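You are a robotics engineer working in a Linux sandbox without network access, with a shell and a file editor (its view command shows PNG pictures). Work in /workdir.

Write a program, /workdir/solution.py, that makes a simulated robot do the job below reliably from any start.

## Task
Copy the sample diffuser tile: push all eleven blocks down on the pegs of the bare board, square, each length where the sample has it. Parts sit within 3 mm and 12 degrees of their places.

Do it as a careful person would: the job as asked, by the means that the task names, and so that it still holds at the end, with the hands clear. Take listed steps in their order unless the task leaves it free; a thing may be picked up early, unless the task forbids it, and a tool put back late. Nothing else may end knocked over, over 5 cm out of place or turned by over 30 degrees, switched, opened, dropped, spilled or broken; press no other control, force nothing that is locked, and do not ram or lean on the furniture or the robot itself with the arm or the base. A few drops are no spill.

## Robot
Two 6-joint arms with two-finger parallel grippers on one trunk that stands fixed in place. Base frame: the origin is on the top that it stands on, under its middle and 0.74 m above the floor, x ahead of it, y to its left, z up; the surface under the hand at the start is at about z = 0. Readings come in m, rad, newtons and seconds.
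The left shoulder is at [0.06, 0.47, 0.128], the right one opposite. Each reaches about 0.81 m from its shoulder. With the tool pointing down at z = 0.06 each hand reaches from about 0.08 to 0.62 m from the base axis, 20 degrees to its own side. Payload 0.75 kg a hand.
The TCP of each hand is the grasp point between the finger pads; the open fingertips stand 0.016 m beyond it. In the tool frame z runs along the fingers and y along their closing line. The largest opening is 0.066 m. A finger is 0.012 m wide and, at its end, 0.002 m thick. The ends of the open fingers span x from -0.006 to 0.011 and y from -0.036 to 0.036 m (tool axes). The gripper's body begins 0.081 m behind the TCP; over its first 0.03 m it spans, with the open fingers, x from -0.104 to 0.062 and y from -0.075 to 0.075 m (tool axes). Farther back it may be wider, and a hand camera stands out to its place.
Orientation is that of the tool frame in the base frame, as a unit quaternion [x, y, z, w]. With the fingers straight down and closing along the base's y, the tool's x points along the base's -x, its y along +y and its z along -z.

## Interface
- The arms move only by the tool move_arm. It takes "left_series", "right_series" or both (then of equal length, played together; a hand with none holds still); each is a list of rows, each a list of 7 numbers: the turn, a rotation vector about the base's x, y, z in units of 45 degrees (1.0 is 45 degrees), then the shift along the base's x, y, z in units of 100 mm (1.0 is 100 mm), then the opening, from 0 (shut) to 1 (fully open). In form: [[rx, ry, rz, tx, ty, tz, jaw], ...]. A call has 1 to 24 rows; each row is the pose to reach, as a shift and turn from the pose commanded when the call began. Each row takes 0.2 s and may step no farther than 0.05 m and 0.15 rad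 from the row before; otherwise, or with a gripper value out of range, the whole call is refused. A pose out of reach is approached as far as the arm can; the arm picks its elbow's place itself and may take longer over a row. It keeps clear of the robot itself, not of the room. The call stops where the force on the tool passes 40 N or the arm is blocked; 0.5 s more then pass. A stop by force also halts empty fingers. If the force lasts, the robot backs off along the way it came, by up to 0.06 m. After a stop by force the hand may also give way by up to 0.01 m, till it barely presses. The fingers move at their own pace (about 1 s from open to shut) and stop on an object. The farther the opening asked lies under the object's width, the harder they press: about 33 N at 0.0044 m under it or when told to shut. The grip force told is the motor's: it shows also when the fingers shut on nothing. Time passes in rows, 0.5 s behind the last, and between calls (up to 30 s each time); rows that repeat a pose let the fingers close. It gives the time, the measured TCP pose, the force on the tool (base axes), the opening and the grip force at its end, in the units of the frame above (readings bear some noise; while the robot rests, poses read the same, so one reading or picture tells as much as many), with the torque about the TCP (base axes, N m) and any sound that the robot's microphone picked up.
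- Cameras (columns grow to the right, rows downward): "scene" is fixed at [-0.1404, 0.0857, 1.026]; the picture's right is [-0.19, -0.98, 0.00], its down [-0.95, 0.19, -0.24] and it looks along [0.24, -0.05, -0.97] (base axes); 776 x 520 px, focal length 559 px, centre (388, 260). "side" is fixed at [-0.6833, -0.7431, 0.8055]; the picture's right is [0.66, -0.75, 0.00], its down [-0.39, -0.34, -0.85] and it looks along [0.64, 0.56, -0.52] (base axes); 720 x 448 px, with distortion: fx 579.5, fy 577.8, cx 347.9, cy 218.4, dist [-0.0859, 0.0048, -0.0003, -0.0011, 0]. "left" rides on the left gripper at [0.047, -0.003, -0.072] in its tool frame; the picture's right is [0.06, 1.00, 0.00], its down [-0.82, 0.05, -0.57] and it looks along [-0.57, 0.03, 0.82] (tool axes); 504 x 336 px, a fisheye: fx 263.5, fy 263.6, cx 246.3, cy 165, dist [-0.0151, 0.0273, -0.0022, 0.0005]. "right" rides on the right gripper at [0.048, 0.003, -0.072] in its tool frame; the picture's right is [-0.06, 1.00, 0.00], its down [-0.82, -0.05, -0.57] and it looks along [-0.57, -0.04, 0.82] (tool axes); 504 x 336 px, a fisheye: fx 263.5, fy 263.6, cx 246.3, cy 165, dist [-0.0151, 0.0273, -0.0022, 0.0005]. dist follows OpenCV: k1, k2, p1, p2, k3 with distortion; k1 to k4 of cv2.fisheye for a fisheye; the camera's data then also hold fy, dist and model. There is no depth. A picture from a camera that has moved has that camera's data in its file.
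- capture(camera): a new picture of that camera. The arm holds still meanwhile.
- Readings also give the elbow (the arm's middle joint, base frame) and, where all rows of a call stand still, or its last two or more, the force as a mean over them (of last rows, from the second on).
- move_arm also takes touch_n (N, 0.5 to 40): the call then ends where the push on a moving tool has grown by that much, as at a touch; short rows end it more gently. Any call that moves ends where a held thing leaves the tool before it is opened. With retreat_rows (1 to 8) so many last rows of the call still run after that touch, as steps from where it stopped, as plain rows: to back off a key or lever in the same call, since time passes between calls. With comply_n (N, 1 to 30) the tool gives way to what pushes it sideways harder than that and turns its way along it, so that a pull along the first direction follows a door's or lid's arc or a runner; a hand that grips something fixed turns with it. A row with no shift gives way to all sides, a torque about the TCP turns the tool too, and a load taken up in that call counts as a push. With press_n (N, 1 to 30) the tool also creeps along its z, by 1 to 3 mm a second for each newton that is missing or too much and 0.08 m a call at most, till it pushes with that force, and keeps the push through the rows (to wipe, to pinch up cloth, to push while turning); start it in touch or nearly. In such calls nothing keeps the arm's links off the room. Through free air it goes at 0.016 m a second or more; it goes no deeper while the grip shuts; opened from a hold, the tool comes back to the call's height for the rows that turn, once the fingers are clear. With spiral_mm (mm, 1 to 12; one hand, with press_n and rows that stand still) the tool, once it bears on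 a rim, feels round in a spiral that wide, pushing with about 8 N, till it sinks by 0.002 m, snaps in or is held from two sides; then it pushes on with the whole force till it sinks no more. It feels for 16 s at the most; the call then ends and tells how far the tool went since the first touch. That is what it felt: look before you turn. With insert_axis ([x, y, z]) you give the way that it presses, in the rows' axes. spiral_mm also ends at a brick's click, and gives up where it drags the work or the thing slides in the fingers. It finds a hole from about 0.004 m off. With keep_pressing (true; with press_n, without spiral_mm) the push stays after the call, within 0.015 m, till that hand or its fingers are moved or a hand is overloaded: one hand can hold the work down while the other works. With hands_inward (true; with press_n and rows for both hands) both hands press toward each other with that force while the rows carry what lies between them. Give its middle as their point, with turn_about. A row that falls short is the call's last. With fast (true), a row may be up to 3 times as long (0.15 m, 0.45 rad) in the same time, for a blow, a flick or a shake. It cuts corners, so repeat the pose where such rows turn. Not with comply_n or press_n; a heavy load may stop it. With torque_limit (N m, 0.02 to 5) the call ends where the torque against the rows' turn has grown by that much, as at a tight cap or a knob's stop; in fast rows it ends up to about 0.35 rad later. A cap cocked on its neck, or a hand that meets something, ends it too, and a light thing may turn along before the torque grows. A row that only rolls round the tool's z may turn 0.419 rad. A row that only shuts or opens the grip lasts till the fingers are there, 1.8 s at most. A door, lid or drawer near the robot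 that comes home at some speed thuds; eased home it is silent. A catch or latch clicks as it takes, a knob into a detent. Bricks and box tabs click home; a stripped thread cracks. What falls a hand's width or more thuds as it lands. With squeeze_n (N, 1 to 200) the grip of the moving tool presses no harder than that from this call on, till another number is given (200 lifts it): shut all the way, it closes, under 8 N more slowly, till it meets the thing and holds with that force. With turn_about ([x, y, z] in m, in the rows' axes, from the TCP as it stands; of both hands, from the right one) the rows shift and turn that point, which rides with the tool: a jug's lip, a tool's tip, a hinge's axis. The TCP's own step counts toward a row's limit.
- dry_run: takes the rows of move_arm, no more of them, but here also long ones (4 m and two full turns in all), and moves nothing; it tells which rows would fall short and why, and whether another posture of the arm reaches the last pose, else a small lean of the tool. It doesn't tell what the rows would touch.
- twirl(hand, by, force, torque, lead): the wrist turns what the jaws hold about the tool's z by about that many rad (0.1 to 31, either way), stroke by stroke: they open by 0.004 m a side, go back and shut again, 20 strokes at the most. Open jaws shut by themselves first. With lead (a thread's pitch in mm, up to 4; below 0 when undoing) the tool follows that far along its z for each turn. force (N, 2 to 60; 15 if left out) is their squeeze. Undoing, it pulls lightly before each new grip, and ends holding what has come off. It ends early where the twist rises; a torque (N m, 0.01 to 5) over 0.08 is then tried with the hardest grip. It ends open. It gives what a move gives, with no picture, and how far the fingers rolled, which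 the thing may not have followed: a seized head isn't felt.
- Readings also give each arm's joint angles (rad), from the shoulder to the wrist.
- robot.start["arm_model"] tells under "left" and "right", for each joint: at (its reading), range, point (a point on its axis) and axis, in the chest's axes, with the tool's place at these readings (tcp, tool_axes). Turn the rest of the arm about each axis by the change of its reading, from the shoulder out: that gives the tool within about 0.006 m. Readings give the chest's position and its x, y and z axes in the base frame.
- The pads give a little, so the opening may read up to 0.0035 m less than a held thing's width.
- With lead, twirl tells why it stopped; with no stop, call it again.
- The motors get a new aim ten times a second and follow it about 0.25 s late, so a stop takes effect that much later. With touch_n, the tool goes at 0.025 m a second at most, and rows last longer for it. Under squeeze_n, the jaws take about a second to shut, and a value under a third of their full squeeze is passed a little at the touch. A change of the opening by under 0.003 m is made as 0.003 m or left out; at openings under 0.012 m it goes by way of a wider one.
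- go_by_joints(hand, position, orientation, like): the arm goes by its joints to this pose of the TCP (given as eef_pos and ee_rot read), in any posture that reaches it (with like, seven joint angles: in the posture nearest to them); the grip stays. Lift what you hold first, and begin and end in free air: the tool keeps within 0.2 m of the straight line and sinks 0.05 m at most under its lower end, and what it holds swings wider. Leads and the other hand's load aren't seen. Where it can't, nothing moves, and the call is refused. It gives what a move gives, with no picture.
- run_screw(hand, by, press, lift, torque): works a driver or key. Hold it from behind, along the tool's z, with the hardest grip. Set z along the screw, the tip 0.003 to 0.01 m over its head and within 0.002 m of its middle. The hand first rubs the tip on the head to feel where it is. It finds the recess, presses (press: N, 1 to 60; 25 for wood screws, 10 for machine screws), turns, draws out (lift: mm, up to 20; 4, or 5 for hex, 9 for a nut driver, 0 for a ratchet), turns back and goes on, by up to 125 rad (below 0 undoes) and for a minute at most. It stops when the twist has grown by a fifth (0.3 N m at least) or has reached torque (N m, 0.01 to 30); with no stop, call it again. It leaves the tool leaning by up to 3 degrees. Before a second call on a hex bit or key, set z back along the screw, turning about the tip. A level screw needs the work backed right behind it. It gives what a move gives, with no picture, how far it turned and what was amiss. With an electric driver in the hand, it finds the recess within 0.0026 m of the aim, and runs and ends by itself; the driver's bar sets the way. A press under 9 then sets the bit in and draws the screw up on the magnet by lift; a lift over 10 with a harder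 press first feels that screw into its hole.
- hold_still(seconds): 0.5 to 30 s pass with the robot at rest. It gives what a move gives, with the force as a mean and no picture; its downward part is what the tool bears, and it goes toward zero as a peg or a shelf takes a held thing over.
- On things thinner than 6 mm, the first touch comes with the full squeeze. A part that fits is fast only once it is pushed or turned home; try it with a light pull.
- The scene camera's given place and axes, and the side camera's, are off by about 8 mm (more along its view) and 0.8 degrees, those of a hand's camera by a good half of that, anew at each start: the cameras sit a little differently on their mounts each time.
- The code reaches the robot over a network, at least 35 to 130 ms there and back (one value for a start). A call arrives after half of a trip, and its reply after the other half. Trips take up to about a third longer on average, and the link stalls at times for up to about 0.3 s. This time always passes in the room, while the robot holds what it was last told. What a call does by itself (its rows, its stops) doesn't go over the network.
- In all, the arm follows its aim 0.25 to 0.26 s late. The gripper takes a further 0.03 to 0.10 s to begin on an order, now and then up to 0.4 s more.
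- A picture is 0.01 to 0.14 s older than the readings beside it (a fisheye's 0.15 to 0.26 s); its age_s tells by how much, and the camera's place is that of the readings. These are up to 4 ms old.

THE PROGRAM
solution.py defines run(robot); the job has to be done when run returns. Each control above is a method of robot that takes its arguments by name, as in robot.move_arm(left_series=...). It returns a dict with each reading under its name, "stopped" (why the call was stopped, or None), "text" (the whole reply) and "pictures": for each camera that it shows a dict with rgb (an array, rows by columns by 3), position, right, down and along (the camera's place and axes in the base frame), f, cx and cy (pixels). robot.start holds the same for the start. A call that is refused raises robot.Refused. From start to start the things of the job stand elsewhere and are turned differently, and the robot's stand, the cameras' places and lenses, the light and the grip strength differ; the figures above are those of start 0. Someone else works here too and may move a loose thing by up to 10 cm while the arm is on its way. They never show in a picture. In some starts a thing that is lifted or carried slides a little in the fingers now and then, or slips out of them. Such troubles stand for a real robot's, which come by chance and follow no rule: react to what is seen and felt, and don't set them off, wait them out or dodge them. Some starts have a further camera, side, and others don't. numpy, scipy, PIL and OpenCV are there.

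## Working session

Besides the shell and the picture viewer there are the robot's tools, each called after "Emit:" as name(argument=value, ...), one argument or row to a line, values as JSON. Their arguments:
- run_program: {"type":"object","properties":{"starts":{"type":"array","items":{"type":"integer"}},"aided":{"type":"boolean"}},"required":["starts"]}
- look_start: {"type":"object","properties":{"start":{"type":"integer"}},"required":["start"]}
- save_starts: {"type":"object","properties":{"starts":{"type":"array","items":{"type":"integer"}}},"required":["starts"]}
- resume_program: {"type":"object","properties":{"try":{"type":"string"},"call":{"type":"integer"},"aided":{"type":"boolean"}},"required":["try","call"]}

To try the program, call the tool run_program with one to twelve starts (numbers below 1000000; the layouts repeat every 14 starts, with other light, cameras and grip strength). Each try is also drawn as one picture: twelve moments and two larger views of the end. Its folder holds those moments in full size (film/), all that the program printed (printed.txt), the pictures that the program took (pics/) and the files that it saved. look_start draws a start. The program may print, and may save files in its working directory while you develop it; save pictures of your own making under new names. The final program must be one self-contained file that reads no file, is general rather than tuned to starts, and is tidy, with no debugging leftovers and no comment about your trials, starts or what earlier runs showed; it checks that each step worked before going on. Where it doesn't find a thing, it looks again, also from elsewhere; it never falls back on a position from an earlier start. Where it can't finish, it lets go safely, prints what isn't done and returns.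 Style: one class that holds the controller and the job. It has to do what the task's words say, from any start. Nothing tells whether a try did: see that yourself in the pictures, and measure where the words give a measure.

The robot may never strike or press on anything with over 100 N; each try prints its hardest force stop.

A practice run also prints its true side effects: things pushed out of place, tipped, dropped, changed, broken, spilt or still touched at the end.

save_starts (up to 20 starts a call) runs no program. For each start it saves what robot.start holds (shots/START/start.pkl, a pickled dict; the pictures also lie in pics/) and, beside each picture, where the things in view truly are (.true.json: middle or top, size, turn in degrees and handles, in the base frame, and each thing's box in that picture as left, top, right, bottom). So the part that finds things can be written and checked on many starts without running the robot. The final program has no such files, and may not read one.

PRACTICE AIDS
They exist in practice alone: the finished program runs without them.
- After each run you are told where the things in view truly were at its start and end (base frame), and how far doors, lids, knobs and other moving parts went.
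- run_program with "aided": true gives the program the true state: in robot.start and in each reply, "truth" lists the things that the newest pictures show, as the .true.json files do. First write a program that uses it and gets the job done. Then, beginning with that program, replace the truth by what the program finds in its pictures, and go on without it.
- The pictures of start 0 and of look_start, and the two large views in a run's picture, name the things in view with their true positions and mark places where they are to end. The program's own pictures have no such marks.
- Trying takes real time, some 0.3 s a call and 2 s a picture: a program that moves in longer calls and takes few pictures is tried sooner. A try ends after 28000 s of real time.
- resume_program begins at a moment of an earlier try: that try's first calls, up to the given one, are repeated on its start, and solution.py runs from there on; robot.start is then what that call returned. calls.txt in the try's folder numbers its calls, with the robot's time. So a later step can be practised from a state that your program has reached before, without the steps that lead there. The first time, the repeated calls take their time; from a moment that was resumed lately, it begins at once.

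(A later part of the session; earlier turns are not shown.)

```bash
cd /workdir; wc -l src/*; cat src/a_head.py
```

```text
  329 src/a_head.py
  430 src/b_see.py
  190 src/c_job.py
  244 src/d_look.py
  427 src/e_work.py
 1620 total
"""Copy the sample diffuser tile: seat all eleven blocks on the pegs of the bare board.

The program keeps a map of the table. Each picture is fitted to that map by the edges of the blocks and
the board, which gives the true place of the hand and of the block that it holds. Blocks are seated from
short to long, so that the fingers always stay above the neighbours.
"""
import itertools
from types import SimpleNamespace as Record

import cv2
import numpy as np
from scipy.ndimage import maximum_filter1d
from scipy.optimize import linear_sum_assignment
from scipy.spatial.transform import Rotation

# The kit, in metres. A block's frame lies in the middle of its drilled end, with z along its length.
SIDE = 0.036
LENGTH = {'beige': 0.030, 'orange': 0.055, 'teal': 0.080, 'brown': 0.105}
PLATE = (0.138, 0.176, 0.018)
PEG_HEIGHT, PEG_RADIUS = 0.012, 0.0038
CELLS = np.array([(0.038 * i, 0.038 * j, PLATE[2]) for i in (1, 0, -1) for j in (1.5, 0.5, -0.5, -1.5)])
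TABLE = ((-0.09, 0.58), (-0.55, 0.55))
CARTON = (0.16, 0.24, 0.12)
SIGN_STEPS = ((0.0, 0.16, 0.07), (0.017, 0.126, 0.14), (0.027, 0.066, 0.213))  # middle, depth, height
SIGN_WIDTH = 0.22
SIGN_FACE, SIGN_MIDDLE = np.array([(0.70, 0, 1.10), (0, 1.32, 0)]), (-0.026, 0, 0.10)  # where it shows the cells

# Colours relative to the table: chroma (log R/G, log G/B) from and to, its spread, log brightness range.
PAINT = (('table', (-0.01, -0.03), (0.02, 0.03), 0.045, (-0.9, 0.5)),
         ('dark', (-0.02, -0.03), (0.07, 0.09), 0.07, (-4.0, -0.9)),
         ('beige', (0.06, 0.15), (0.13, 0.28), 0.045, (-1.0, 0.7)),
         ('beige', (0.13, 0.28), (0.22, 0.44), 0.045, (-1.6, -0.1)),
         ('orange', (0.21, 0.40), (0.35, 0.60), 0.055, (-0.2, 0.4)),
         ('orange', (0.35, 0.58), (0.65, 0.95), 0.08, (-1.8, 0.2)),
         ('brown', (0.24, 0.17), (0.46, 0.36), 0.05, (-2.4, -0.3)),
         ('teal', (-0.35, 0.01), (-1.2, 0.08), 0.09, (-2.2, 0.3)))
BLENDS = {'card': ['beige', 'orange'], 'kit': list(LENGTH)}
MISTAKEN = {'beige': ['orange', 'brown', 'glare'], 'orange': ['beige', 'brown', 'glare'],
            'brown': ['orange', 'beige', 'dark'], 'teal': ['dark']}  # what a paint can pass for in shade or glare

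# The robot. FINGER is the outline of one shut finger as the hand camera sees it, in the tool frame.
JOINTS = [0, 1, 3, 4, 5, 6]
FINGERTIP, PAD = 0.016, 0.010  # how far beyond the TCP the fingers end, and where they bear
GRIP_DEPTH = 0.014  # how far below a block's top they bear
FULL_OPENING, OPENING = 0.066, 0.057
FINGER = 1e-3 * np.array([(-31.6, -7.1, -60), (-5, 0, 16), (5, 0, 16), (5, -1.3, 16), (14, -21.8, -30),
                          (21, -22, -42), (21, -90, -42), (-10, -90, -90), (-40, -9.3, -84)])
SAG = 1e-3 * np.array([0, -18, -3, 0, 0, 0])  # first guess of the aim that each joint needs to stay put (rad)
PLAY = 1e-3 * np.array([4, 12, 8.5, 1.5, 2.5, 4])  # and of its friction lag
SCATTER = 1e-3 * np.array([1.2, 2.5, 3, 1.5, 3, 2])  # how far from its aim a joint comes to rest
MISREADING = np.repeat([0.035, 0.005], [6, 3])  # how far off the joints (rad) and the arm's place (m) may be
# Ways to hold a block: the hand's lean from its length toward the camera (degrees), and the cost of that.
ALONG = ((0, 0), (12, 1), (24, 2.5), (-12, 2.5), (-24, 5), (36, 6))
ASLANT = ((55, 0), (65, 0.5), (45, 0.5), (75, 1.5), (-35, 2), (-45, 3))
STEEP = ((48, 7), (60, 8), (-36, 7), (-48, 8))
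ACROSS = tuple((side * (90 + lean), abs(lean) / 15) for side in (1, -1) for lean in range(-30, 31, 15))
# Looser holds, to free a block: how far the pads stop short, and by what angles they tip and swing it as they shut.
LOOSER = ((0, 0, 0), (0.005, 0, 0), (0.01, 0, 0), (0.015, 0, 0), *((0.007, tip, 0) for tip in (-12, 12, -24, 24)),
          *((0.003, 0, swing) for swing in (-14, 14, -28, 28)))
CLEARANCE, SLIDE = 0.022, 0.014  # room left under a travelling hand, and more under a block that may slide
SHOULDER_RADIUS = 0.085
# Places to look from, for the left hand, each with its yaw and its lean ahead (degrees).
AHEAD = ((0.29, 0.35, 0.33), 0, 24)
STATIONS = (((0.15, 0.08, 0.21), -70, 0), ((0.06, 0.29, 0.24), -90, 0), ((0.2, 0.3, 0.24), -60, 0),
            ((0.22, 0.2, 0.24), 150, 0), ((0.2, 0.3, 0.24), 20, 0), AHEAD)
REST = np.array([0.25, 0.47, 0.27])
DOWN = np.diag([-1.0, 1.0, -1.0, 1.0])
UP = np.array([0.0, 0.0, 1.0])
DEGREE = np.pi / 180
QUARTERS = np.array([np.linalg.matrix_power([[0, -1, 0, 0], [1, 0, 0, 0], [0, 0, 1, 0], [0, 0, 0, 1]], n)
                     for n in range(4)])


# ---------------------------------------------------------------------------------------------- geometry

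def pose(position=(0, 0, 0), rotation=(0, 0, 0)):
    """A 4x4 pose (or a stack of them) from a position and a rotation vector."""
    position, rotation = np.broadcast_arrays(np.asarray(position, float), np.asarray(rotation, float))
    T = np.tile(np.eye(4), position.shape[:-1] + (1, 1))
    T[..., :3, :3] = Rotation.from_rotvec(np.array(rotation).reshape(-1, 3)).as_matrix().reshape(T[..., :3, :3].shape)
    T[..., :3, 3] = position
    return T


def frame(axes, position):
    """The pose whose x, y and z axes are nearest to the given ones."""
    u, _, v = np.linalg.svd(np.transpose(axes))
    T = pose(position)
    T[:3, :3] = u @ v
    return T


def on_table(x, y, yaw):
    return pose((x, y, 0), yaw * UP)


def raised(T, height):
    return pose(height * UP) @ T


def invert(T):
    return np.linalg.inv(T)


def apply(T, points):
    return np.asarray(points) @ np.swapaxes(T[..., :3, :3], -1, -2) + T[..., None, :3, 3]


def gap(A, B):
    """The shift and the turn, along the base's axes, that take pose B to pose A."""
    turn = Rotation.from_matrix(A[..., :3, :3] @ np.swapaxes(B[..., :3, :3], -1, -2)).as_rotvec()
    return np.concatenate([A[..., :3, 3] - B[..., :3, 3], turn], -1)


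def shifted(T, change, pivot=None):
    """Pose T after a shift and a turn about the pivot (its own origin if none is given)."""
    pivot = T[..., :3, 3] if pivot is None else pivot
    return pose(pivot + change[..., :3], change[..., 3:]) @ pose(-pivot) @ T


def strides(changes):
    """The lengths of shifts and turns, in steps of 3 cm or 0.1 rad."""
    return np.maximum(np.linalg.norm(changes[:, :3], axis=1) / 0.03, np.linalg.norm(changes[:, 3:], axis=1) / 0.1)


def in_steps(poses):
    """Poses along the line through the given ones, a step apart at most; the first is left out."""
    changes = gap(poses[1:], poses[:-1])
    marks = np.r_[0, np.cumsum(strides(changes) + 1e-9)]
    places = np.interp(np.linspace(0, marks[-1], int(marks[-1]) + 2)[1:], marks, np.arange(len(poses)))
    index = np.minimum(places.astype(int), len(changes) - 1)
    return shifted(poses[index], changes[index] * (places - index)[:, None])


def yaw_of(T):
    return np.arctan2(T[1, 0], T[0, 0])


def wrapped(angle, period=np.pi / 2):
    return (angle + period / 2) % period - period / 2


def grid(*axes):
    return np.stack(np.meshgrid(*axes, indexing='ij'), -1)


def box(kind, size, T):
    """A body: a box that stands on its frame. The tag makes bodies compare by identity."""
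    half = np.array([size[0] / 2, size[1] / 2, 0])
    return Record(tag=object(), kind=kind, T=T, low=-half, high=half + size[2] * UP, pegs=[], seen=0,
                  inverted=False, doubtful=True, tumbled=False, hole_unknown=False)


def block(kind, T):
    return box(kind, (SIDE, SIDE, LENGTH[kind]), T)


def corners(body):
    """The corners of a body, and of two cuts across its length."""
    return apply(body.T, grid(*map(np.linspace, body.low, body.high, (2, 2, 4))).reshape(-1, 3))


def middle(body):
    return corners(body).mean(0)


def standing(body):
    return body.T[2, 2] > 0.7


def laid(kind):
    """The pose of a block that lies along x, about the origin."""
    return pose((-LENGTH[kind] / 2, 0, SIDE / 2), (0, np.pi / 2, 0))


def other_end(body):
    """The frame that a block would have if its other end were the drilled one."""
    return body.T @ pose(LENGTH[body.kind] * UP, (np.pi, 0, 0))


def unrolled(body):
    """A block's pose as the shutting fingers will find it: they roll one that lies on an edge toward flat."""
    roll = 0 if standing(body) else wrapped(np.arctan2(body.T[2, 0], body.T[2, 1]))
    return body.T @ pose(rotation=-np.clip(roll, -0.45, 0.45) * UP)


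def settle(body, T):
    """Note where a block has come to rest. Unless it stands on its head, its frame is in its drilled end."""
    body.T = T
    if body.inverted and not standing(body):
        body.T, body.inverted = other_end(body), False


def hits(body, eye, rays):
    """How far along each ray it meets the body; infinite where it misses."""
    R = body.T[:3, :3]
    origin, direction = (eye - body.T[:3, 3]) @ R, rays @ R + 1e-12
    a, b = (body.low - origin) / direction, (body.high - origin) / direction
    enter, leave = np.minimum(a, b).max(-1), np.maximum(a, b).min(-1)
    return np.where((enter < leave) & (enter > 0), enter, np.inf)


# -------------------------------------------------------------------------------------------- kinematics

def forward(arm, q):
    """Tool poses and Jacobians for a stack of joint angles."""
    T = pose(np.zeros((len(q), 3)))
    points, axes = [], []
    for point, axis, angle in zip(arm.points, arm.axes, (q - arm.at).T):
        points.append(apply(T, [point])[:, 0])
        axes.append(T[:, :3, :3] @ axis)
        T = T @ pose(point, angle[:, None] * axis) @ pose(-point)
    T = T @ arm.home
    columns = [np.c_[np.cross(axis, T[:, :3, 3] - point), axis] for point, axis in zip(points, axes)]
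    return T, np.stack(columns, -1)


def corrected(arm, q, error):
    """The tool's pose and Jacobian when the joints, and then the arm's place, are off by these errors."""
    (T,), (J,) = forward(arm, (q + error[:6])[None])
    return pose(error[6:]) @ T, J


def inverse(arm, poses, seed=None, spare=0.15):
    """Joint angles for a stack of tool poses, and which poses are in reach with so many rad to spare."""
    if seed is None:
        out, rest = poses[:, :2, 3] - arm.points[0, :2], arm.home[:2, 3] - arm.points[0, :2]
        swing = wrapped(np.arctan2(out[:, 1], out[:, 0]) - np.arctan2(rest[1], rest[0]), 2 * np.pi)
        q = np.tile([0.0, 0.2, 1.3, 0.0, 1.6, 0.0], (len(poses), 1))
        q[:, 0] = arm.at[0] + swing * arm.axes[0, 2]
        T, J = forward(arm, q)
        q[:, 5] = gap(poses, T)[:, 5] * J[:, 5, 5]
    else:
        q = np.broadcast_to(seed, (len(poses), 6)).copy()
    for _ in range(16):
        T, J = forward(arm, q)
        error = gap(poses, T)
        if np.abs(error).max() < 1e-6:
            break
        Jt = np.swapaxes(J, 1, 2)
        step = np.linalg.solve(Jt @ J + 1e-6 * np.eye(6), Jt @ error[..., None])[..., 0]
        q += step / np.maximum(1, np.abs(step).max(1, keepdims=True) / 0.4)
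        q[:, 2] = np.maximum(q[:, 2], arm.limits[2, 0])
    if seed is None:
        q[:, 5] = wrapped(q[:, 5], 2 * np.pi)
    within = np.minimum(q - arm.limits[:, 0], arm.limits[:, 1] - q).min(1) > spare
    return q, within & (np.abs(error).max(1) < 1e-4)


def drawn_in(arm, poses, distance):
    """A stack of poses, moved level toward the arm's shoulder."""
    inward = (arm.points[0] - poses[:, :3, 3]) * (1, 1, 0)
    return pose(distance * inward / np.linalg.norm(inward, axis=1, keepdims=True)) @ poses


def rest_pose(arm):
    return pose(REST * (1, arm.side, 1)) @ DOWN


def gripper_points(opening):
    """Points on the undersides of the fingers, the camera and the gripper's body, in the tool frame."""
    points = []
    for back in np.linspace(0, 0.07, 8):
        width, thickness = min(0.005 + 0.4 * back, 0.03), min(0.002 + 0.42 * back, 0.025)
        for x, y in ((-width, 0), (width, 0), (-0.9 * width, thickness), (0.7 * width, thickness)):
            points += [(x, side * (opening / 2 + y), FINGERTIP - back) for side in (-1, 1)]
    ends, layers = [-0.076, -0.055, 0.055, 0.076], [-0.081, -0.111]
    rail, motor = grid([-0.019, 0, 0.019], ends, [-0.071]), grid(np.linspace(-0.035, 0.035, 4), ends, layers)
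    bracket = grid(np.linspace(-0.104, 0.062, 8), np.linspace(-0.04, 0.04, 4), layers)
    camera = grid([0.035, 0.06], [-0.015, 0.015], [-0.062])
    wrist = grid(*[np.linspace(-0.04, 0.04, 4)] * 2, np.arange(-0.135, -0.24, -0.025))
    wrist = wrist[np.abs(wrist[..., :2]).max(-1) > 0.03]
    return np.concatenate([points] + [part.reshape(-1, 3) for part in (rail, motor, bracket, camera, wrist)])


def holds_on(kind, leans):
    """Sets of four tool poses, in a block's frame, that grip it with these leans, and the cost of each set.

    The pads bear near the top or, from the side, also at the middle or the foot.
    """
    heights, ways = [LENGTH[kind] - GRIP_DEPTH], []
    if leans == ACROSS and LENGTH[kind] > SIDE:
        heights = [LENGTH[kind] / 2, *heights, GRIP_DEPTH]
    for (pitch, cost), height in itertools.product(leans, heights):
        T = pose(height * UP) @ DOWN @ pose(rotation=(0, -pitch * DEGREE, 0)) @ pose(-PAD * UP)
        ways.append((QUARTERS @ T, cost + 40 * abs(height - heights[0])))
    return map(np.array, zip(*ways))


def between_pads(grip):
    """The nearest pose in the tool frame at which two sides of a block lie flat on the pads."""
    side = grip[:3, np.abs(grip[1, :2]).argmax()]
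    T = shifted(grip, np.r_[0, 0, 0, np.cross(side, (0, np.sign(side[1]), 0))], PAD * UP)
    T[1, 3] = 0
    return T


def room(arm, poses, points):
    """How far, at each tool pose, points keep from the robot's leaning mast and from the arm's shoulder."""
    x, y, z = np.moveaxis(apply(poses, points), -1, 0)
    mast = np.minimum(np.hypot(x + 0.17 * z, y) - 0.013, np.maximum(np.hypot(x, y) - 0.038, z - 0.096))
    shoulder = np.hypot(x - arm.points[0, 0], y - arm.points[0, 1])[..., points[:, 0] > -0.06] - SHOULDER_RADIUS
    return np.minimum(mast.min(-1), shoulder.min(-1))


def relief(bodies, margin):
    """A function that tells how high the bodies stand within the margin of any points."""
    origin, cell = np.array([-0.3, -0.7]), 0.002
    heights = np.zeros((700, 550), np.float32)
    pegs = [box('beige', (2 * PEG_RADIUS, 2 * PEG_RADIUS, PEG_HEIGHT), body.T @ pose(CELLS[peg]))
            for body in bodies for peg in body.pegs]
    for points in sorted(map(corners, bodies + pegs), key=lambda points: points[:, 2].max()):
        hull = cv2.convexHull(np.int32(np.round(16 * (points[:, :2] - origin) / cell)))
        cv2.fillConvexPoly(heights, hull, points[:, 2].max(), shift=4)
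    width = 2 * int(margin / cell) + 1
    heights = cv2.dilate(heights, cv2.getStructuringElement(cv2.MORPH_ELLIPSE, (width, width)))

    def height_at(points):
        index = np.clip(np.round((points[..., :2] - origin) / cell).astype(int), 0, (549, 699))
        return heights[index[..., 1], index[..., 0]]
    return height_at


def vacant(points, bodies, margin):
    """Which points lie over the table, farther than the margin from all the bodies."""
    low, high = np.transpose(TABLE)
    return ((points[..., :2] > low) & (points[..., :2] < high)).all(-1) & (relief(bodies, margin)(points) == 0)
```

```bash
cd /workdir; cat src/e_work.py
```

```text
    # --------------------------------------------------------------------------------------- planning

    def rate(self, arm, poses, others, margin, lift):
        """What speaks against each tool pose; infinite if it is out of reach or too near to something."""
        gripper, costs = gripper_points(OPENING), np.full(poses.shape[:-2], np.inf)
        points = apply(poses, gripper)
        clear = (points[..., 2] - relief(others, margin)(points)).min(-1) > 0.002
        if clear.any():
            poses, points = poses[clear], points[clear]
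            q, reached = inverse(arm, poses)
            high, reached_high = inverse(arm, raised(poses, lift), q)
            spare = (points[..., 2] - relief(others, margin + 0.008)(points)).min(1)
            near_card = (points[..., 2] < relief(self.sign + self.carton, 0.025)(points)).any(1)
            own = np.minimum(*[room(arm, raised(poses, height), gripper) for height in (0, lift)])
            stretched = np.maximum(0.8 - np.minimum(q[:, 2], high[:, 2]), 0)
            cramped = np.maximum(np.maximum(q[:, 2] - 2.45, 0.6 - np.minimum(q[:, 4], high[:, 4])), 0)
            tries = sum(strides(gap(poses, T)) < 0.8 for T in arm.tried)
            cost = (4 * stretched + 10 * cramped + 100 * np.maximum(0.055 - own, 0) + 4 * near_card
                    + 200 * np.clip(0.008 - spare, 0, 0.01) + 0.2 * np.abs(q[:, 5]) + 3 * tries)
            usable = reached & reached_high & (stretched < 0.45) & (cramped < 0.3) & (own > 0) & (tries < 3)
            costs[clear] = np.where(usable, cost, np.inf)
        return costs

    def hover(self):
        """How high over its place a block has to be brought to clear the pegs and the seated blocks."""
        return max([LENGTH[body.kind] for body in self.seated.values()] + [PEG_HEIGHT]) + CLEARANCE + SLIDE

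    def others(self, body):
        return [other for other in self.bodies() if other is not body]

    def moves(self, body, targets, leans, seating):
        """For each target pose of a block, the ways to get it there, cheapest first."""
        lift = self.hover() if seating else 0.06
        sets, set_costs = holds_on(body.kind, leans)
        shorts, tips, swings = np.transpose(LOOSER[:1] if seating else LOOSER)
        pads = sets[:, :, None] @ pose(PAD * UP, np.outer(tips, (DEGREE, 0, 0)))
        pads = shifted(pads, np.outer(swings * DEGREE, np.r_[0, 0, 0, unrolled(body)[2, :3]]))
        holds, looseness = pads @ pose(np.outer(-PAD - shorts, UP)), 400 * shorts + abs(tips) / 4 + abs(swings) / 3
        pick_margin, margin = (0.005, 0.001) if seating else (0.002, 0.01)
        ways, others = [[] for _ in targets], self.others(body)
        for arm in self.arms:
            picks = self.rate(arm, unrolled(body) @ holds, others, pick_margin, 0.07) + looseness
            picks, looser = picks.min(2) + set_costs[:, None], picks.argmin(2)
            for k in picks.min(1).argsort()[:min(np.isfinite(picks).any(1).sum(), 9)]:
                ends = targets[:, None] @ sets[k]
                costs = picks[k, :, None] + self.rate(arm, ends, others, margin, lift)[:, None]
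                for n, i, j in np.argwhere(np.isfinite(costs)):
                    ways[n].append(Record(cost=costs[n, i, j], arm=arm, block=body, hold=holds[k, i, looser[k, i]],
                                          cell=None, end=ends[n, j], target=ends[n, j] @ invert(sets[k, i])))
        return [sorted(options, key=lambda move: move.cost) for options in ways]

    def open_places(self, body, lying):
        """Poses for a block on open table, and how little they suit."""
        spots = grid(np.arange(0.06, 0.42, 0.03), np.arange(-0.48, 0.49, 0.03), [0]).reshape(-1, 3)
        out = np.min([np.hypot(*(spots - arm.points[0])[:, :2].T) for arm in self.arms], 0)
        reach = 0.04 + lying * LENGTH[body.kind] / 2
        costs = (30 * np.maximum(0.27 - out, 0) + 5 * np.hypot(*(spots - body.T[:3, 3])[:, :2].T)
                 + sum(~vacant(spots, self.others(body), reach + more) for more in (0.015, 0.03))
                 + sum(~vacant(spots, self.sign + self.carton, reach + more) for more in (0.04, 0.08)))
        usable = np.flatnonzero(vacant(spots, self.others(body), reach) & (out > 0.2))
        usable = usable[costs[usable].argsort()[:60]]
        yaws = np.arange(0, 2 * np.pi if lying else np.pi / 2, np.pi / 4)
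        places = pose(spots[usable, None], np.outer(yaws, UP)).reshape(-1, 4, 4)
        return places @ laid(body.kind) if lying else places, np.repeat(costs[usable], len(yaws))

    def table_moves(self, body, lying, leans):
        """The best way to each open place, cheapest first."""
        places, costs = self.open_places(body, lying)
        ways = self.moves(body, places, leans, False)
        return [ways[n][0] for n in sorted(np.flatnonzero(list(map(len, ways))),
                                           key=lambda n: costs[n] + ways[n][0].cost)]

    def open_cells(self, kind):
        return [cell for cell in self.pattern if self.pattern[cell] == kind and cell not in self.seated]

    def seatings(self, body):
        """For each cell that lacks such a block, the ways to seat it there."""
        cells = self.open_cells(body.kind)
        targets = self.board.T @ pose(CELLS[cells])
        usable = vacant(targets[:, :3, 3], [other for other in self.loose if other is not body], 0.022)
        usable &= standing(body) and not body.inverted
        ways = self.moves(body, targets, ALONG, True) if usable.any() else [[]] * len(cells)
        for cell, options in zip(cells, ways):
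            for move in options:
                move.cell = cell
        return [options * int(free) for options, free in zip(ways, usable)]

    def turnings(self, body):
        """Ways to stand a lying block up, or to lay one down that stands on its head."""
        return self.table_moves(body, body.inverted, ASLANT) if body.inverted or not standing(body) else []

    def shifts(self, body):
        """Ways to set a block elsewhere, standing or lying as it does now."""
        return self.table_moves(body, not standing(body), ALONG + STEEP if standing(body) else ACROSS)

    def possible(self, move):
        """Whether the robot agrees that it can make the whole move, even a little lower and nearer to itself."""
        self.make_way(move.arm)
        arm, margin = move.arm, 0.012 if move.cell is None else 0.002
        pick, place = raised(drawn_in(arm, np.array([unrolled(move.block) @ move.hold, move.end]), margin), -margin / 2)
        load = apply(invert(move.hold) @ invert(move.block.T), corners(move.block))
        ways = self.route(arm, self.tool(arm), pick, without=move.block), self.route(arm, pick, place, load, move.block)
        try:
            path = self.readings_for(arm, np.concatenate(ways), 0.01)
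        except RuntimeError:
            return False
        lowest = int(np.linalg.norm(forward(arm, path)[0][:, :3, 3] - pick[:3, 3], axis=1).argmin())
        path = path[np.unique(np.r_[np.linspace(0, len(path) - 1, 23).round().astype(int), lowest])]
        return 'fall short' not in self.robot.dry_run(**self.rows(arm, path + arm.friction[:, 0]))['text']

    def helps(self, move):
        """Whether the block could be seated or turned from where this move leaves it."""
        body, here = move.block, move.block.T
        body.T = move.target
        sequels = sum((ways[:2] for ways in self.seatings(body)), []) + self.turnings(body)[:4]
        helpful = any(map(self.possible, sequels))
        body.T = here
        return helpful

    def clearings(self, body):
        """Moves that take other blocks away from this one and from its cells, the nearest first."""
        spots = np.vstack([middle(body), apply(self.board.T, CELLS[self.open_cells(body.kind)])])

        def distance(T):
            return np.linalg.norm((spots - T[:3, 3])[:, :2], axis=1).min()

        for other in sorted(self.loose, key=lambda other: distance(other.T)):
            if other is not body and distance(other.T) < 0.14:
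                yield from [move for move in self.shifts(other) if distance(move.target) > 0.15][:20]

    def proposals(self, blocks):
        """Moves that seat one of these blocks, then those that turn one, then those that make either possible."""
        ways = [self.seatings(body) for body in blocks]
        for _ in range(60):
            costs = np.array([[options[0].cost if options else 99 for options in row] for row in ways])
            i, j = min(zip(*linear_sum_assignment(costs)), key=lambda pair: costs[pair])
            if ways[i][j]:
                yield ways[i][j].pop(0)
        for body in blocks:
            yield from self.turnings(body)[:20]
        for body in blocks:
            yield from filter(self.helps, filter(self.possible, self.shifts(body)[:100]))
        for body in blocks:
            yield from self.clearings(body)

    def next_move(self):
        """The best move for a block of the shortest length still to be seated; first for one that has fallen."""
        kind = next(filter(self.open_cells, LENGTH))
        blocks = [body for body in self.loose if body.kind == kind]
        if not blocks:
            raise RuntimeError(f'no {kind} block is to be seen')
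        fallen = [body for body in blocks if body.tumbled or not vacant(middle(body), [self.board], 0.01)]
        for group in filter(None, (fallen, [body for body in blocks if body not in fallen])):
            for move in filter(self.possible, self.proposals(group)):
                return move
        self.loose = [body for body in self.loose if body not in blocks]  # to be looked for anew
        raise RuntimeError(f'no {kind} block can be brought to its place')

    # ---------------------------------------------------------------------------------------- the job

    def check_block(self, view, body):
        """Make sure that a block is as the map has it, with its hole away from the hand."""
        if body.seen < (0.8 if body.doubtful else 0.55):
            self.loose.remove(body)
            self.take_stock(view)
            raise RuntimeError(f'the {body.kind} block is not as it was')
        if not body.inverted and hole_shade(view, body) > 0.2:
            body.inverted = True
            settle(body, body.T)
            raise RuntimeError(f'the {body.kind} block is the wrong way round')

    def check_tile(self, view, latest=None):
        """Make sure that no seated block stands turned, nor the latest perched; else it counts as loose again."""
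        tile = self.tile()
        seen = [body.seen for body in tile]

        def amiss(body):
            T = invert(self.board.T) @ body.T
            return abs(wrapped(yaw_of(T))) > 5 * DEGREE or T[2, 3] > PLATE[2] + 0.004

        def merit(trial, others):
            freedom = spread(0.001, 0.002 * (trial.T[2, 3] > PLATE[2] + 0.004), 1, 10)
            return fit(view, others + [trial], [([trial], middle(trial), freedom)]).found.sum()

        for index, (cell, body) in enumerate(self.seated.items(), 1):
            free = all(LENGTH[other.kind] <= LENGTH[body.kind] for other, _ in self.neighbours(cell, 1.2))
            if free and (seen[index] < 0.7 or amiss(body)) and (view.edges.owner == index).sum() > 80:
                trials = [block(body.kind, body.T @ pose(rise * UP, yaw * DEGREE * UP))
                          for rise in {0, PEG_HEIGHT * (body is latest)} for yaw in (0, 22, 45, 68)]
                best = max(trials, key=lambda trial: merit(trial, tile[:index] + tile[index + 1:] + self.loose))
                if best.seen > 0.75 and amiss(best):
                    del self.seated[cell]
                    self.board.pegs.append(cell)
                    self.loose.append(best)
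                    raise RuntimeError(f'a {body.kind} block is not square and down')

    def neighbours(self, cell, reach):
        """The seated blocks within so many widths of a cell, and the way to each."""
        return [(body, (CELLS[other] - CELLS[cell])[:2]) for other, body in self.seated.items()
                if other != cell and np.linalg.norm(CELLS[other] - CELLS[cell]) < reach * SIDE]

    def find_hole(self, arm, body):
        """Look at one end of a lying block, to learn which end is drilled."""
        body.hole_unknown, options = False, []
        for end, turn in itertools.product((body.T, other_end(body)), (-0.7, 0, 0.7)):
            x, y = end[:2, 2] / np.hypot(*end[:2, 2])
            place = apply(end, [LENGTH[body.kind] * UP])[0] + (0.07 * x, 0.07 * y, 0.1)
            T = pose(place, (np.arctan2(-y, -x) + turn) * UP) @ DOWN
            options.append((self.rate(arm, T[None], self.bodies(), 0.01, 0)[0] + abs(turn) - 5 * end[2, 2], end, T))
        cost, end, T = min(options, key=lambda option: option[0])
        if np.isfinite(cost):
            body.T = end
            arm.tried.append(T)
            self.travel(arm, T)
            self.check_block(self.look(arm), body)

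    def pick(self, arm, body, hold):
        """Grip a block, with the tool at the given pose in the block's frame."""
        arm.jaw = OPENING / FULL_OPENING
        arm.tried.append(unrolled(body) @ hold)
        self.travel(arm, raised(arm.tried[-1], 0.07))
        for _ in range(8):
            self.check_block(self.look(arm), body)
            goal = unrolled(body) @ hold
            error = gap(self.tool(arm), goal)
            off, tilt = np.linalg.norm(error[:2]), np.linalg.norm(error[3:])
            if off < 0.002 and abs(error[2]) < 0.0015 and tilt < 1.5 * DEGREE:
                break
            if error[2] < 0.006:
                self.nudge(arm, goal, goal[:3, 3], spread(0.001, 0.0007, 0.7, 0.7))
            else:
                ready = error[2] < 0.04 and off < 0.005 and tilt < 4 * DEGREE
                self.glide(arm, raised(goal, 0 if ready else 0.03))
        if off > 0.005 or abs(error[2]) > 0.004:
            raise RuntimeError(f'the hand does not get round the {body.kind} block')
        self.set_opening(arm, 0)
        if abs(arm.opening - SIDE) > 0.004:
            self.set_opening(arm, OPENING)
            body.doubtful = True
            raise RuntimeError(f'the grip on the {body.kind} block failed')
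        self.loose.remove(body)
        arm.held, arm.grip = body, between_pads(invert(self.tool(arm)) @ body.T)

    def let_go(self, arm):
        """Open the fingers and draw them up, off the block."""
        arm.held = None
        self.set_opening(arm, OPENING)
        self.glide(arm, raised(self.tool(arm), 0.05))

    def put_down(self, arm, target):
        """Set the held block on the table."""
        body = arm.held
        arm.tried.append(target @ invert(arm.grip))
        self.travel(arm, raised(target, 0.035) @ invert(arm.grip))
        for height in (0.01, -0.005):
            self.look(arm)
            self.follow(arm, self.readings_for(arm, (raised(target, height) @ invert(arm.grip))[None]), height > 0)
        self.loose.append(body)
        settle(body, target)
        body.doubtful, body.tumbled = True, False
        self.let_go(arm)
        self.look(arm)

    def put_aside(self, arm):
        """Set the held block on open table, standing if its hold allows that."""
        arm.held.T, options = self.tool(arm) @ arm.grip, []
        for lying in (False, True):
            places, costs = self.open_places(arm.held, lying)
            places = (places[:, None] @ QUARTERS).reshape(-1, 4, 4)
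            poses = places @ invert(arm.grip)
            costs = np.repeat(costs, 4) + 10 * lying + self.rate(arm, poses, self.bodies(), 0.01, 0.05)
            options += zip(costs + np.linalg.norm(gap(poses, self.tool(arm))[:, 3:], axis=1), places)
        cost, target = min(options, key=lambda pair: pair[0], default=(np.inf, None))
        if np.isinf(cost):
            raise RuntimeError('there is no room to put the block down')
        self.put_down(arm, target)

    def offset(self, arm, cell):
        """The held block's place and tilt, and its turn from square, as seen from a cell."""
        T = invert(self.board.T @ pose(CELLS[cell])) @ self.tool(arm) @ arm.grip
        return Record(place=T[:2, 3], height=T[2, 3], tilt=np.linalg.norm(T[:2, 2]), yaw=wrapped(yaw_of(T)), T=T)

    def sight(self, arm, cell):
        """The offset after a new look."""
        view = self.look(arm)
        if view.tile_match < 0.55:
            raise RuntimeError('the board is not where it was')
        self.check_tile(view)
        now = self.offset(arm, cell)
        if arm.held.seen < 0.35 or now.tilt > 12 * DEGREE or self.tool(arm)[2, 2] > -0.7:
            raise RuntimeError('the block has shifted in the fingers')
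        return now

    def steer(self, arm, cell, height, place=(0, 0), free=True):
        """Move the held block's foot to this height and place over a cell, upright and square."""
        now = self.offset(arm, cell)
        goal = self.board.T @ pose(CELLS[cell] + (*place, height), (yaw_of(now.T) - now.yaw) * UP)
        foot = (self.tool(arm) @ arm.grip)[:3, 3]
        self.nudge(arm, goal @ invert(arm.grip), foot, spread(0.0004, 0.001, 0.6, 0.3), free)

    def lower(self, arm, cell):
        """Bring the held block down past the tops of its neighbours and of its peg, lined up above each."""
        near = [(LENGTH[body.kind], way) for body, way in self.neighbours(cell, 1.6)]
        push, stalls, lowest = 0, 0, np.inf
        while stalls < 14:
            now = self.sight(arm, cell)
            if now.height < PEG_HEIGHT - 0.003:
                return now
            gate = max([top for top, _ in near if top < now.height + 0.002] + [PEG_HEIGHT])
            step = 0.014 if any(top > gate for top, _ in near) else 0.06
            sides = np.array([np.sign(way) for top, way in near if top >= gate > PEG_HEIGHT] + [(0, 0)])
            place = -0.001 * (sides.max(0) + sides.min(0))
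            above, off = now.height - gate, np.linalg.norm(now.place - place)
            if now.height < lowest - 0.002:
                stalls, lowest = 0, now.height
            else:
                stalls += 5 if lowest > gate + 0.006 else 1
            square = max(abs(now.yaw) / 1.1, now.tilt / 2) < (1 + stalls / 14) * DEGREE
            if above > 0.006:
                push = 0
                self.steer(arm, cell, max(now.height - step, gate + 0.003), place)
            elif push < 0.012 and (above < -0.0015 or square and off < (0.0012 if push else 0.002)):
                push += 0.005
                self.steer(arm, cell, gate - push, place, False)
            else:
                push = 0
                self.steer(arm, cell, gate + 0.003, place)
        raise RuntimeError('the block does not find its peg')

    def press_home(self, arm, cell):
        """Push the held block down on its peg till it stands on the board."""
        for _ in range(3):
            now = self.lower(arm, cell)
            for push in (0.012, 0.02):
                if np.linalg.norm(now.place) < 0.003:
                    self.steer(arm, cell, -push, now.place, False)
                    now = self.sight(arm, cell)
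                    if now.height < 0.001 and np.linalg.norm(now.place) < 0.003:
                        return self.reset_aim(arm)
            self.steer(arm, cell, PEG_HEIGHT + 0.003, now.place)
        raise RuntimeError('the block does not go down on its peg')

    def seat(self, arm, cell, target):
        """Put the held block on a cell's peg, square, and see that it stays down when it is let go."""
        body = arm.held
        arm.tried.append(target @ invert(arm.grip))
        self.travel(arm, raised(target, self.hover()) @ invert(arm.grip))
        self.press_home(arm, cell)
        for _ in range(3):
            if abs(self.offset(arm, cell).yaw) < 0.8 * DEGREE:
                break
            self.steer(arm, cell, 0, self.offset(arm, cell).place, False)
            self.look(arm)
        body.T = self.tool(arm) @ arm.grip
        self.seated[cell] = body
        self.board.pegs.remove(cell)
        self.let_go(arm)
        self.check_tile(self.look(arm), body)

    def clear_hands(self):
        """Take the hands from where they start, over the things, to where they hide nothing."""
        for arm in self.arms:
            self.reset_aim(arm)
            here = self.tool(arm)
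            way = [pose((0.24, here[1, 3] + 0.03 * arm.side, 0.25)) @ DOWN, rest_pose(arm)]
            lifted = raised(here, max(0.245 - here[2, 3], 0))
            self.glide(arm, *[lifted] * int(inverse(arm, lifted[None])[1][0]), *way)

    def lift_hands(self):
        """Lift the hands off whatever is under them."""
        for arm in self.arms:
            here = self.tool(arm)
            if here[2, 3] < 0.15:
                self.glide(arm, raised(here, 0.05))

    def empty_hands(self):
        for arm in self.arms:
            if arm.held:
                self.put_aside(arm)

    def recover(self):
        """Bring the map up to date and put down what a hand still holds."""
        self.lift_hands()
        for view in self.overviews():
            if self.find_board(view):
                self.take_stock(view)
                return self.empty_hands()
        raise RuntimeError('the board is not to be seen')

    def advance(self):
        """Move one block: onto its peg if that can be done, else a stage nearer to that."""
        move = self.next_move()
        if move.block.hole_unknown:
            return self.find_hole(move.arm, move.block)
        self.pick(move.arm, move.block, move.hold)
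        if move.cell is None:
            self.put_down(move.arm, move.target)
        else:
            self.seat(move.arm, move.cell, move.target)

    def attempt(self, *steps):
        """Take steps until one fails. Returns whether all of them worked."""
        try:
            for step in steps:
                step()
        except (RuntimeError, self.robot.Refused) as trouble:
            print('Trouble:', trouble)
            return False
        return True

    def build(self):
        self.attempt(self.clear_hands)
        if not any(self.attempt(self.survey, self.search) for _ in range(3)):
            print('Not done: the board and the sample could not be made out.')
        else:
            failures = 0
            for _ in range(80):
                if len(self.seated) < len(self.pattern) and failures < 8:
                    worked = self.attempt(*[self.recover, self.search] * (failures > 0), self.advance)
                    failures = 0 if worked else failures + 1
            for kind in filter(self.open_cells, LENGTH):
                print(f'Not done: {len(self.open_cells(kind))} {kind} still to be seated.')
        any(self.attempt(self.lift_hands, self.empty_hands, self.make_way) for _ in range(3))


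def run(robot):
    TileBuilder(robot).build()
```

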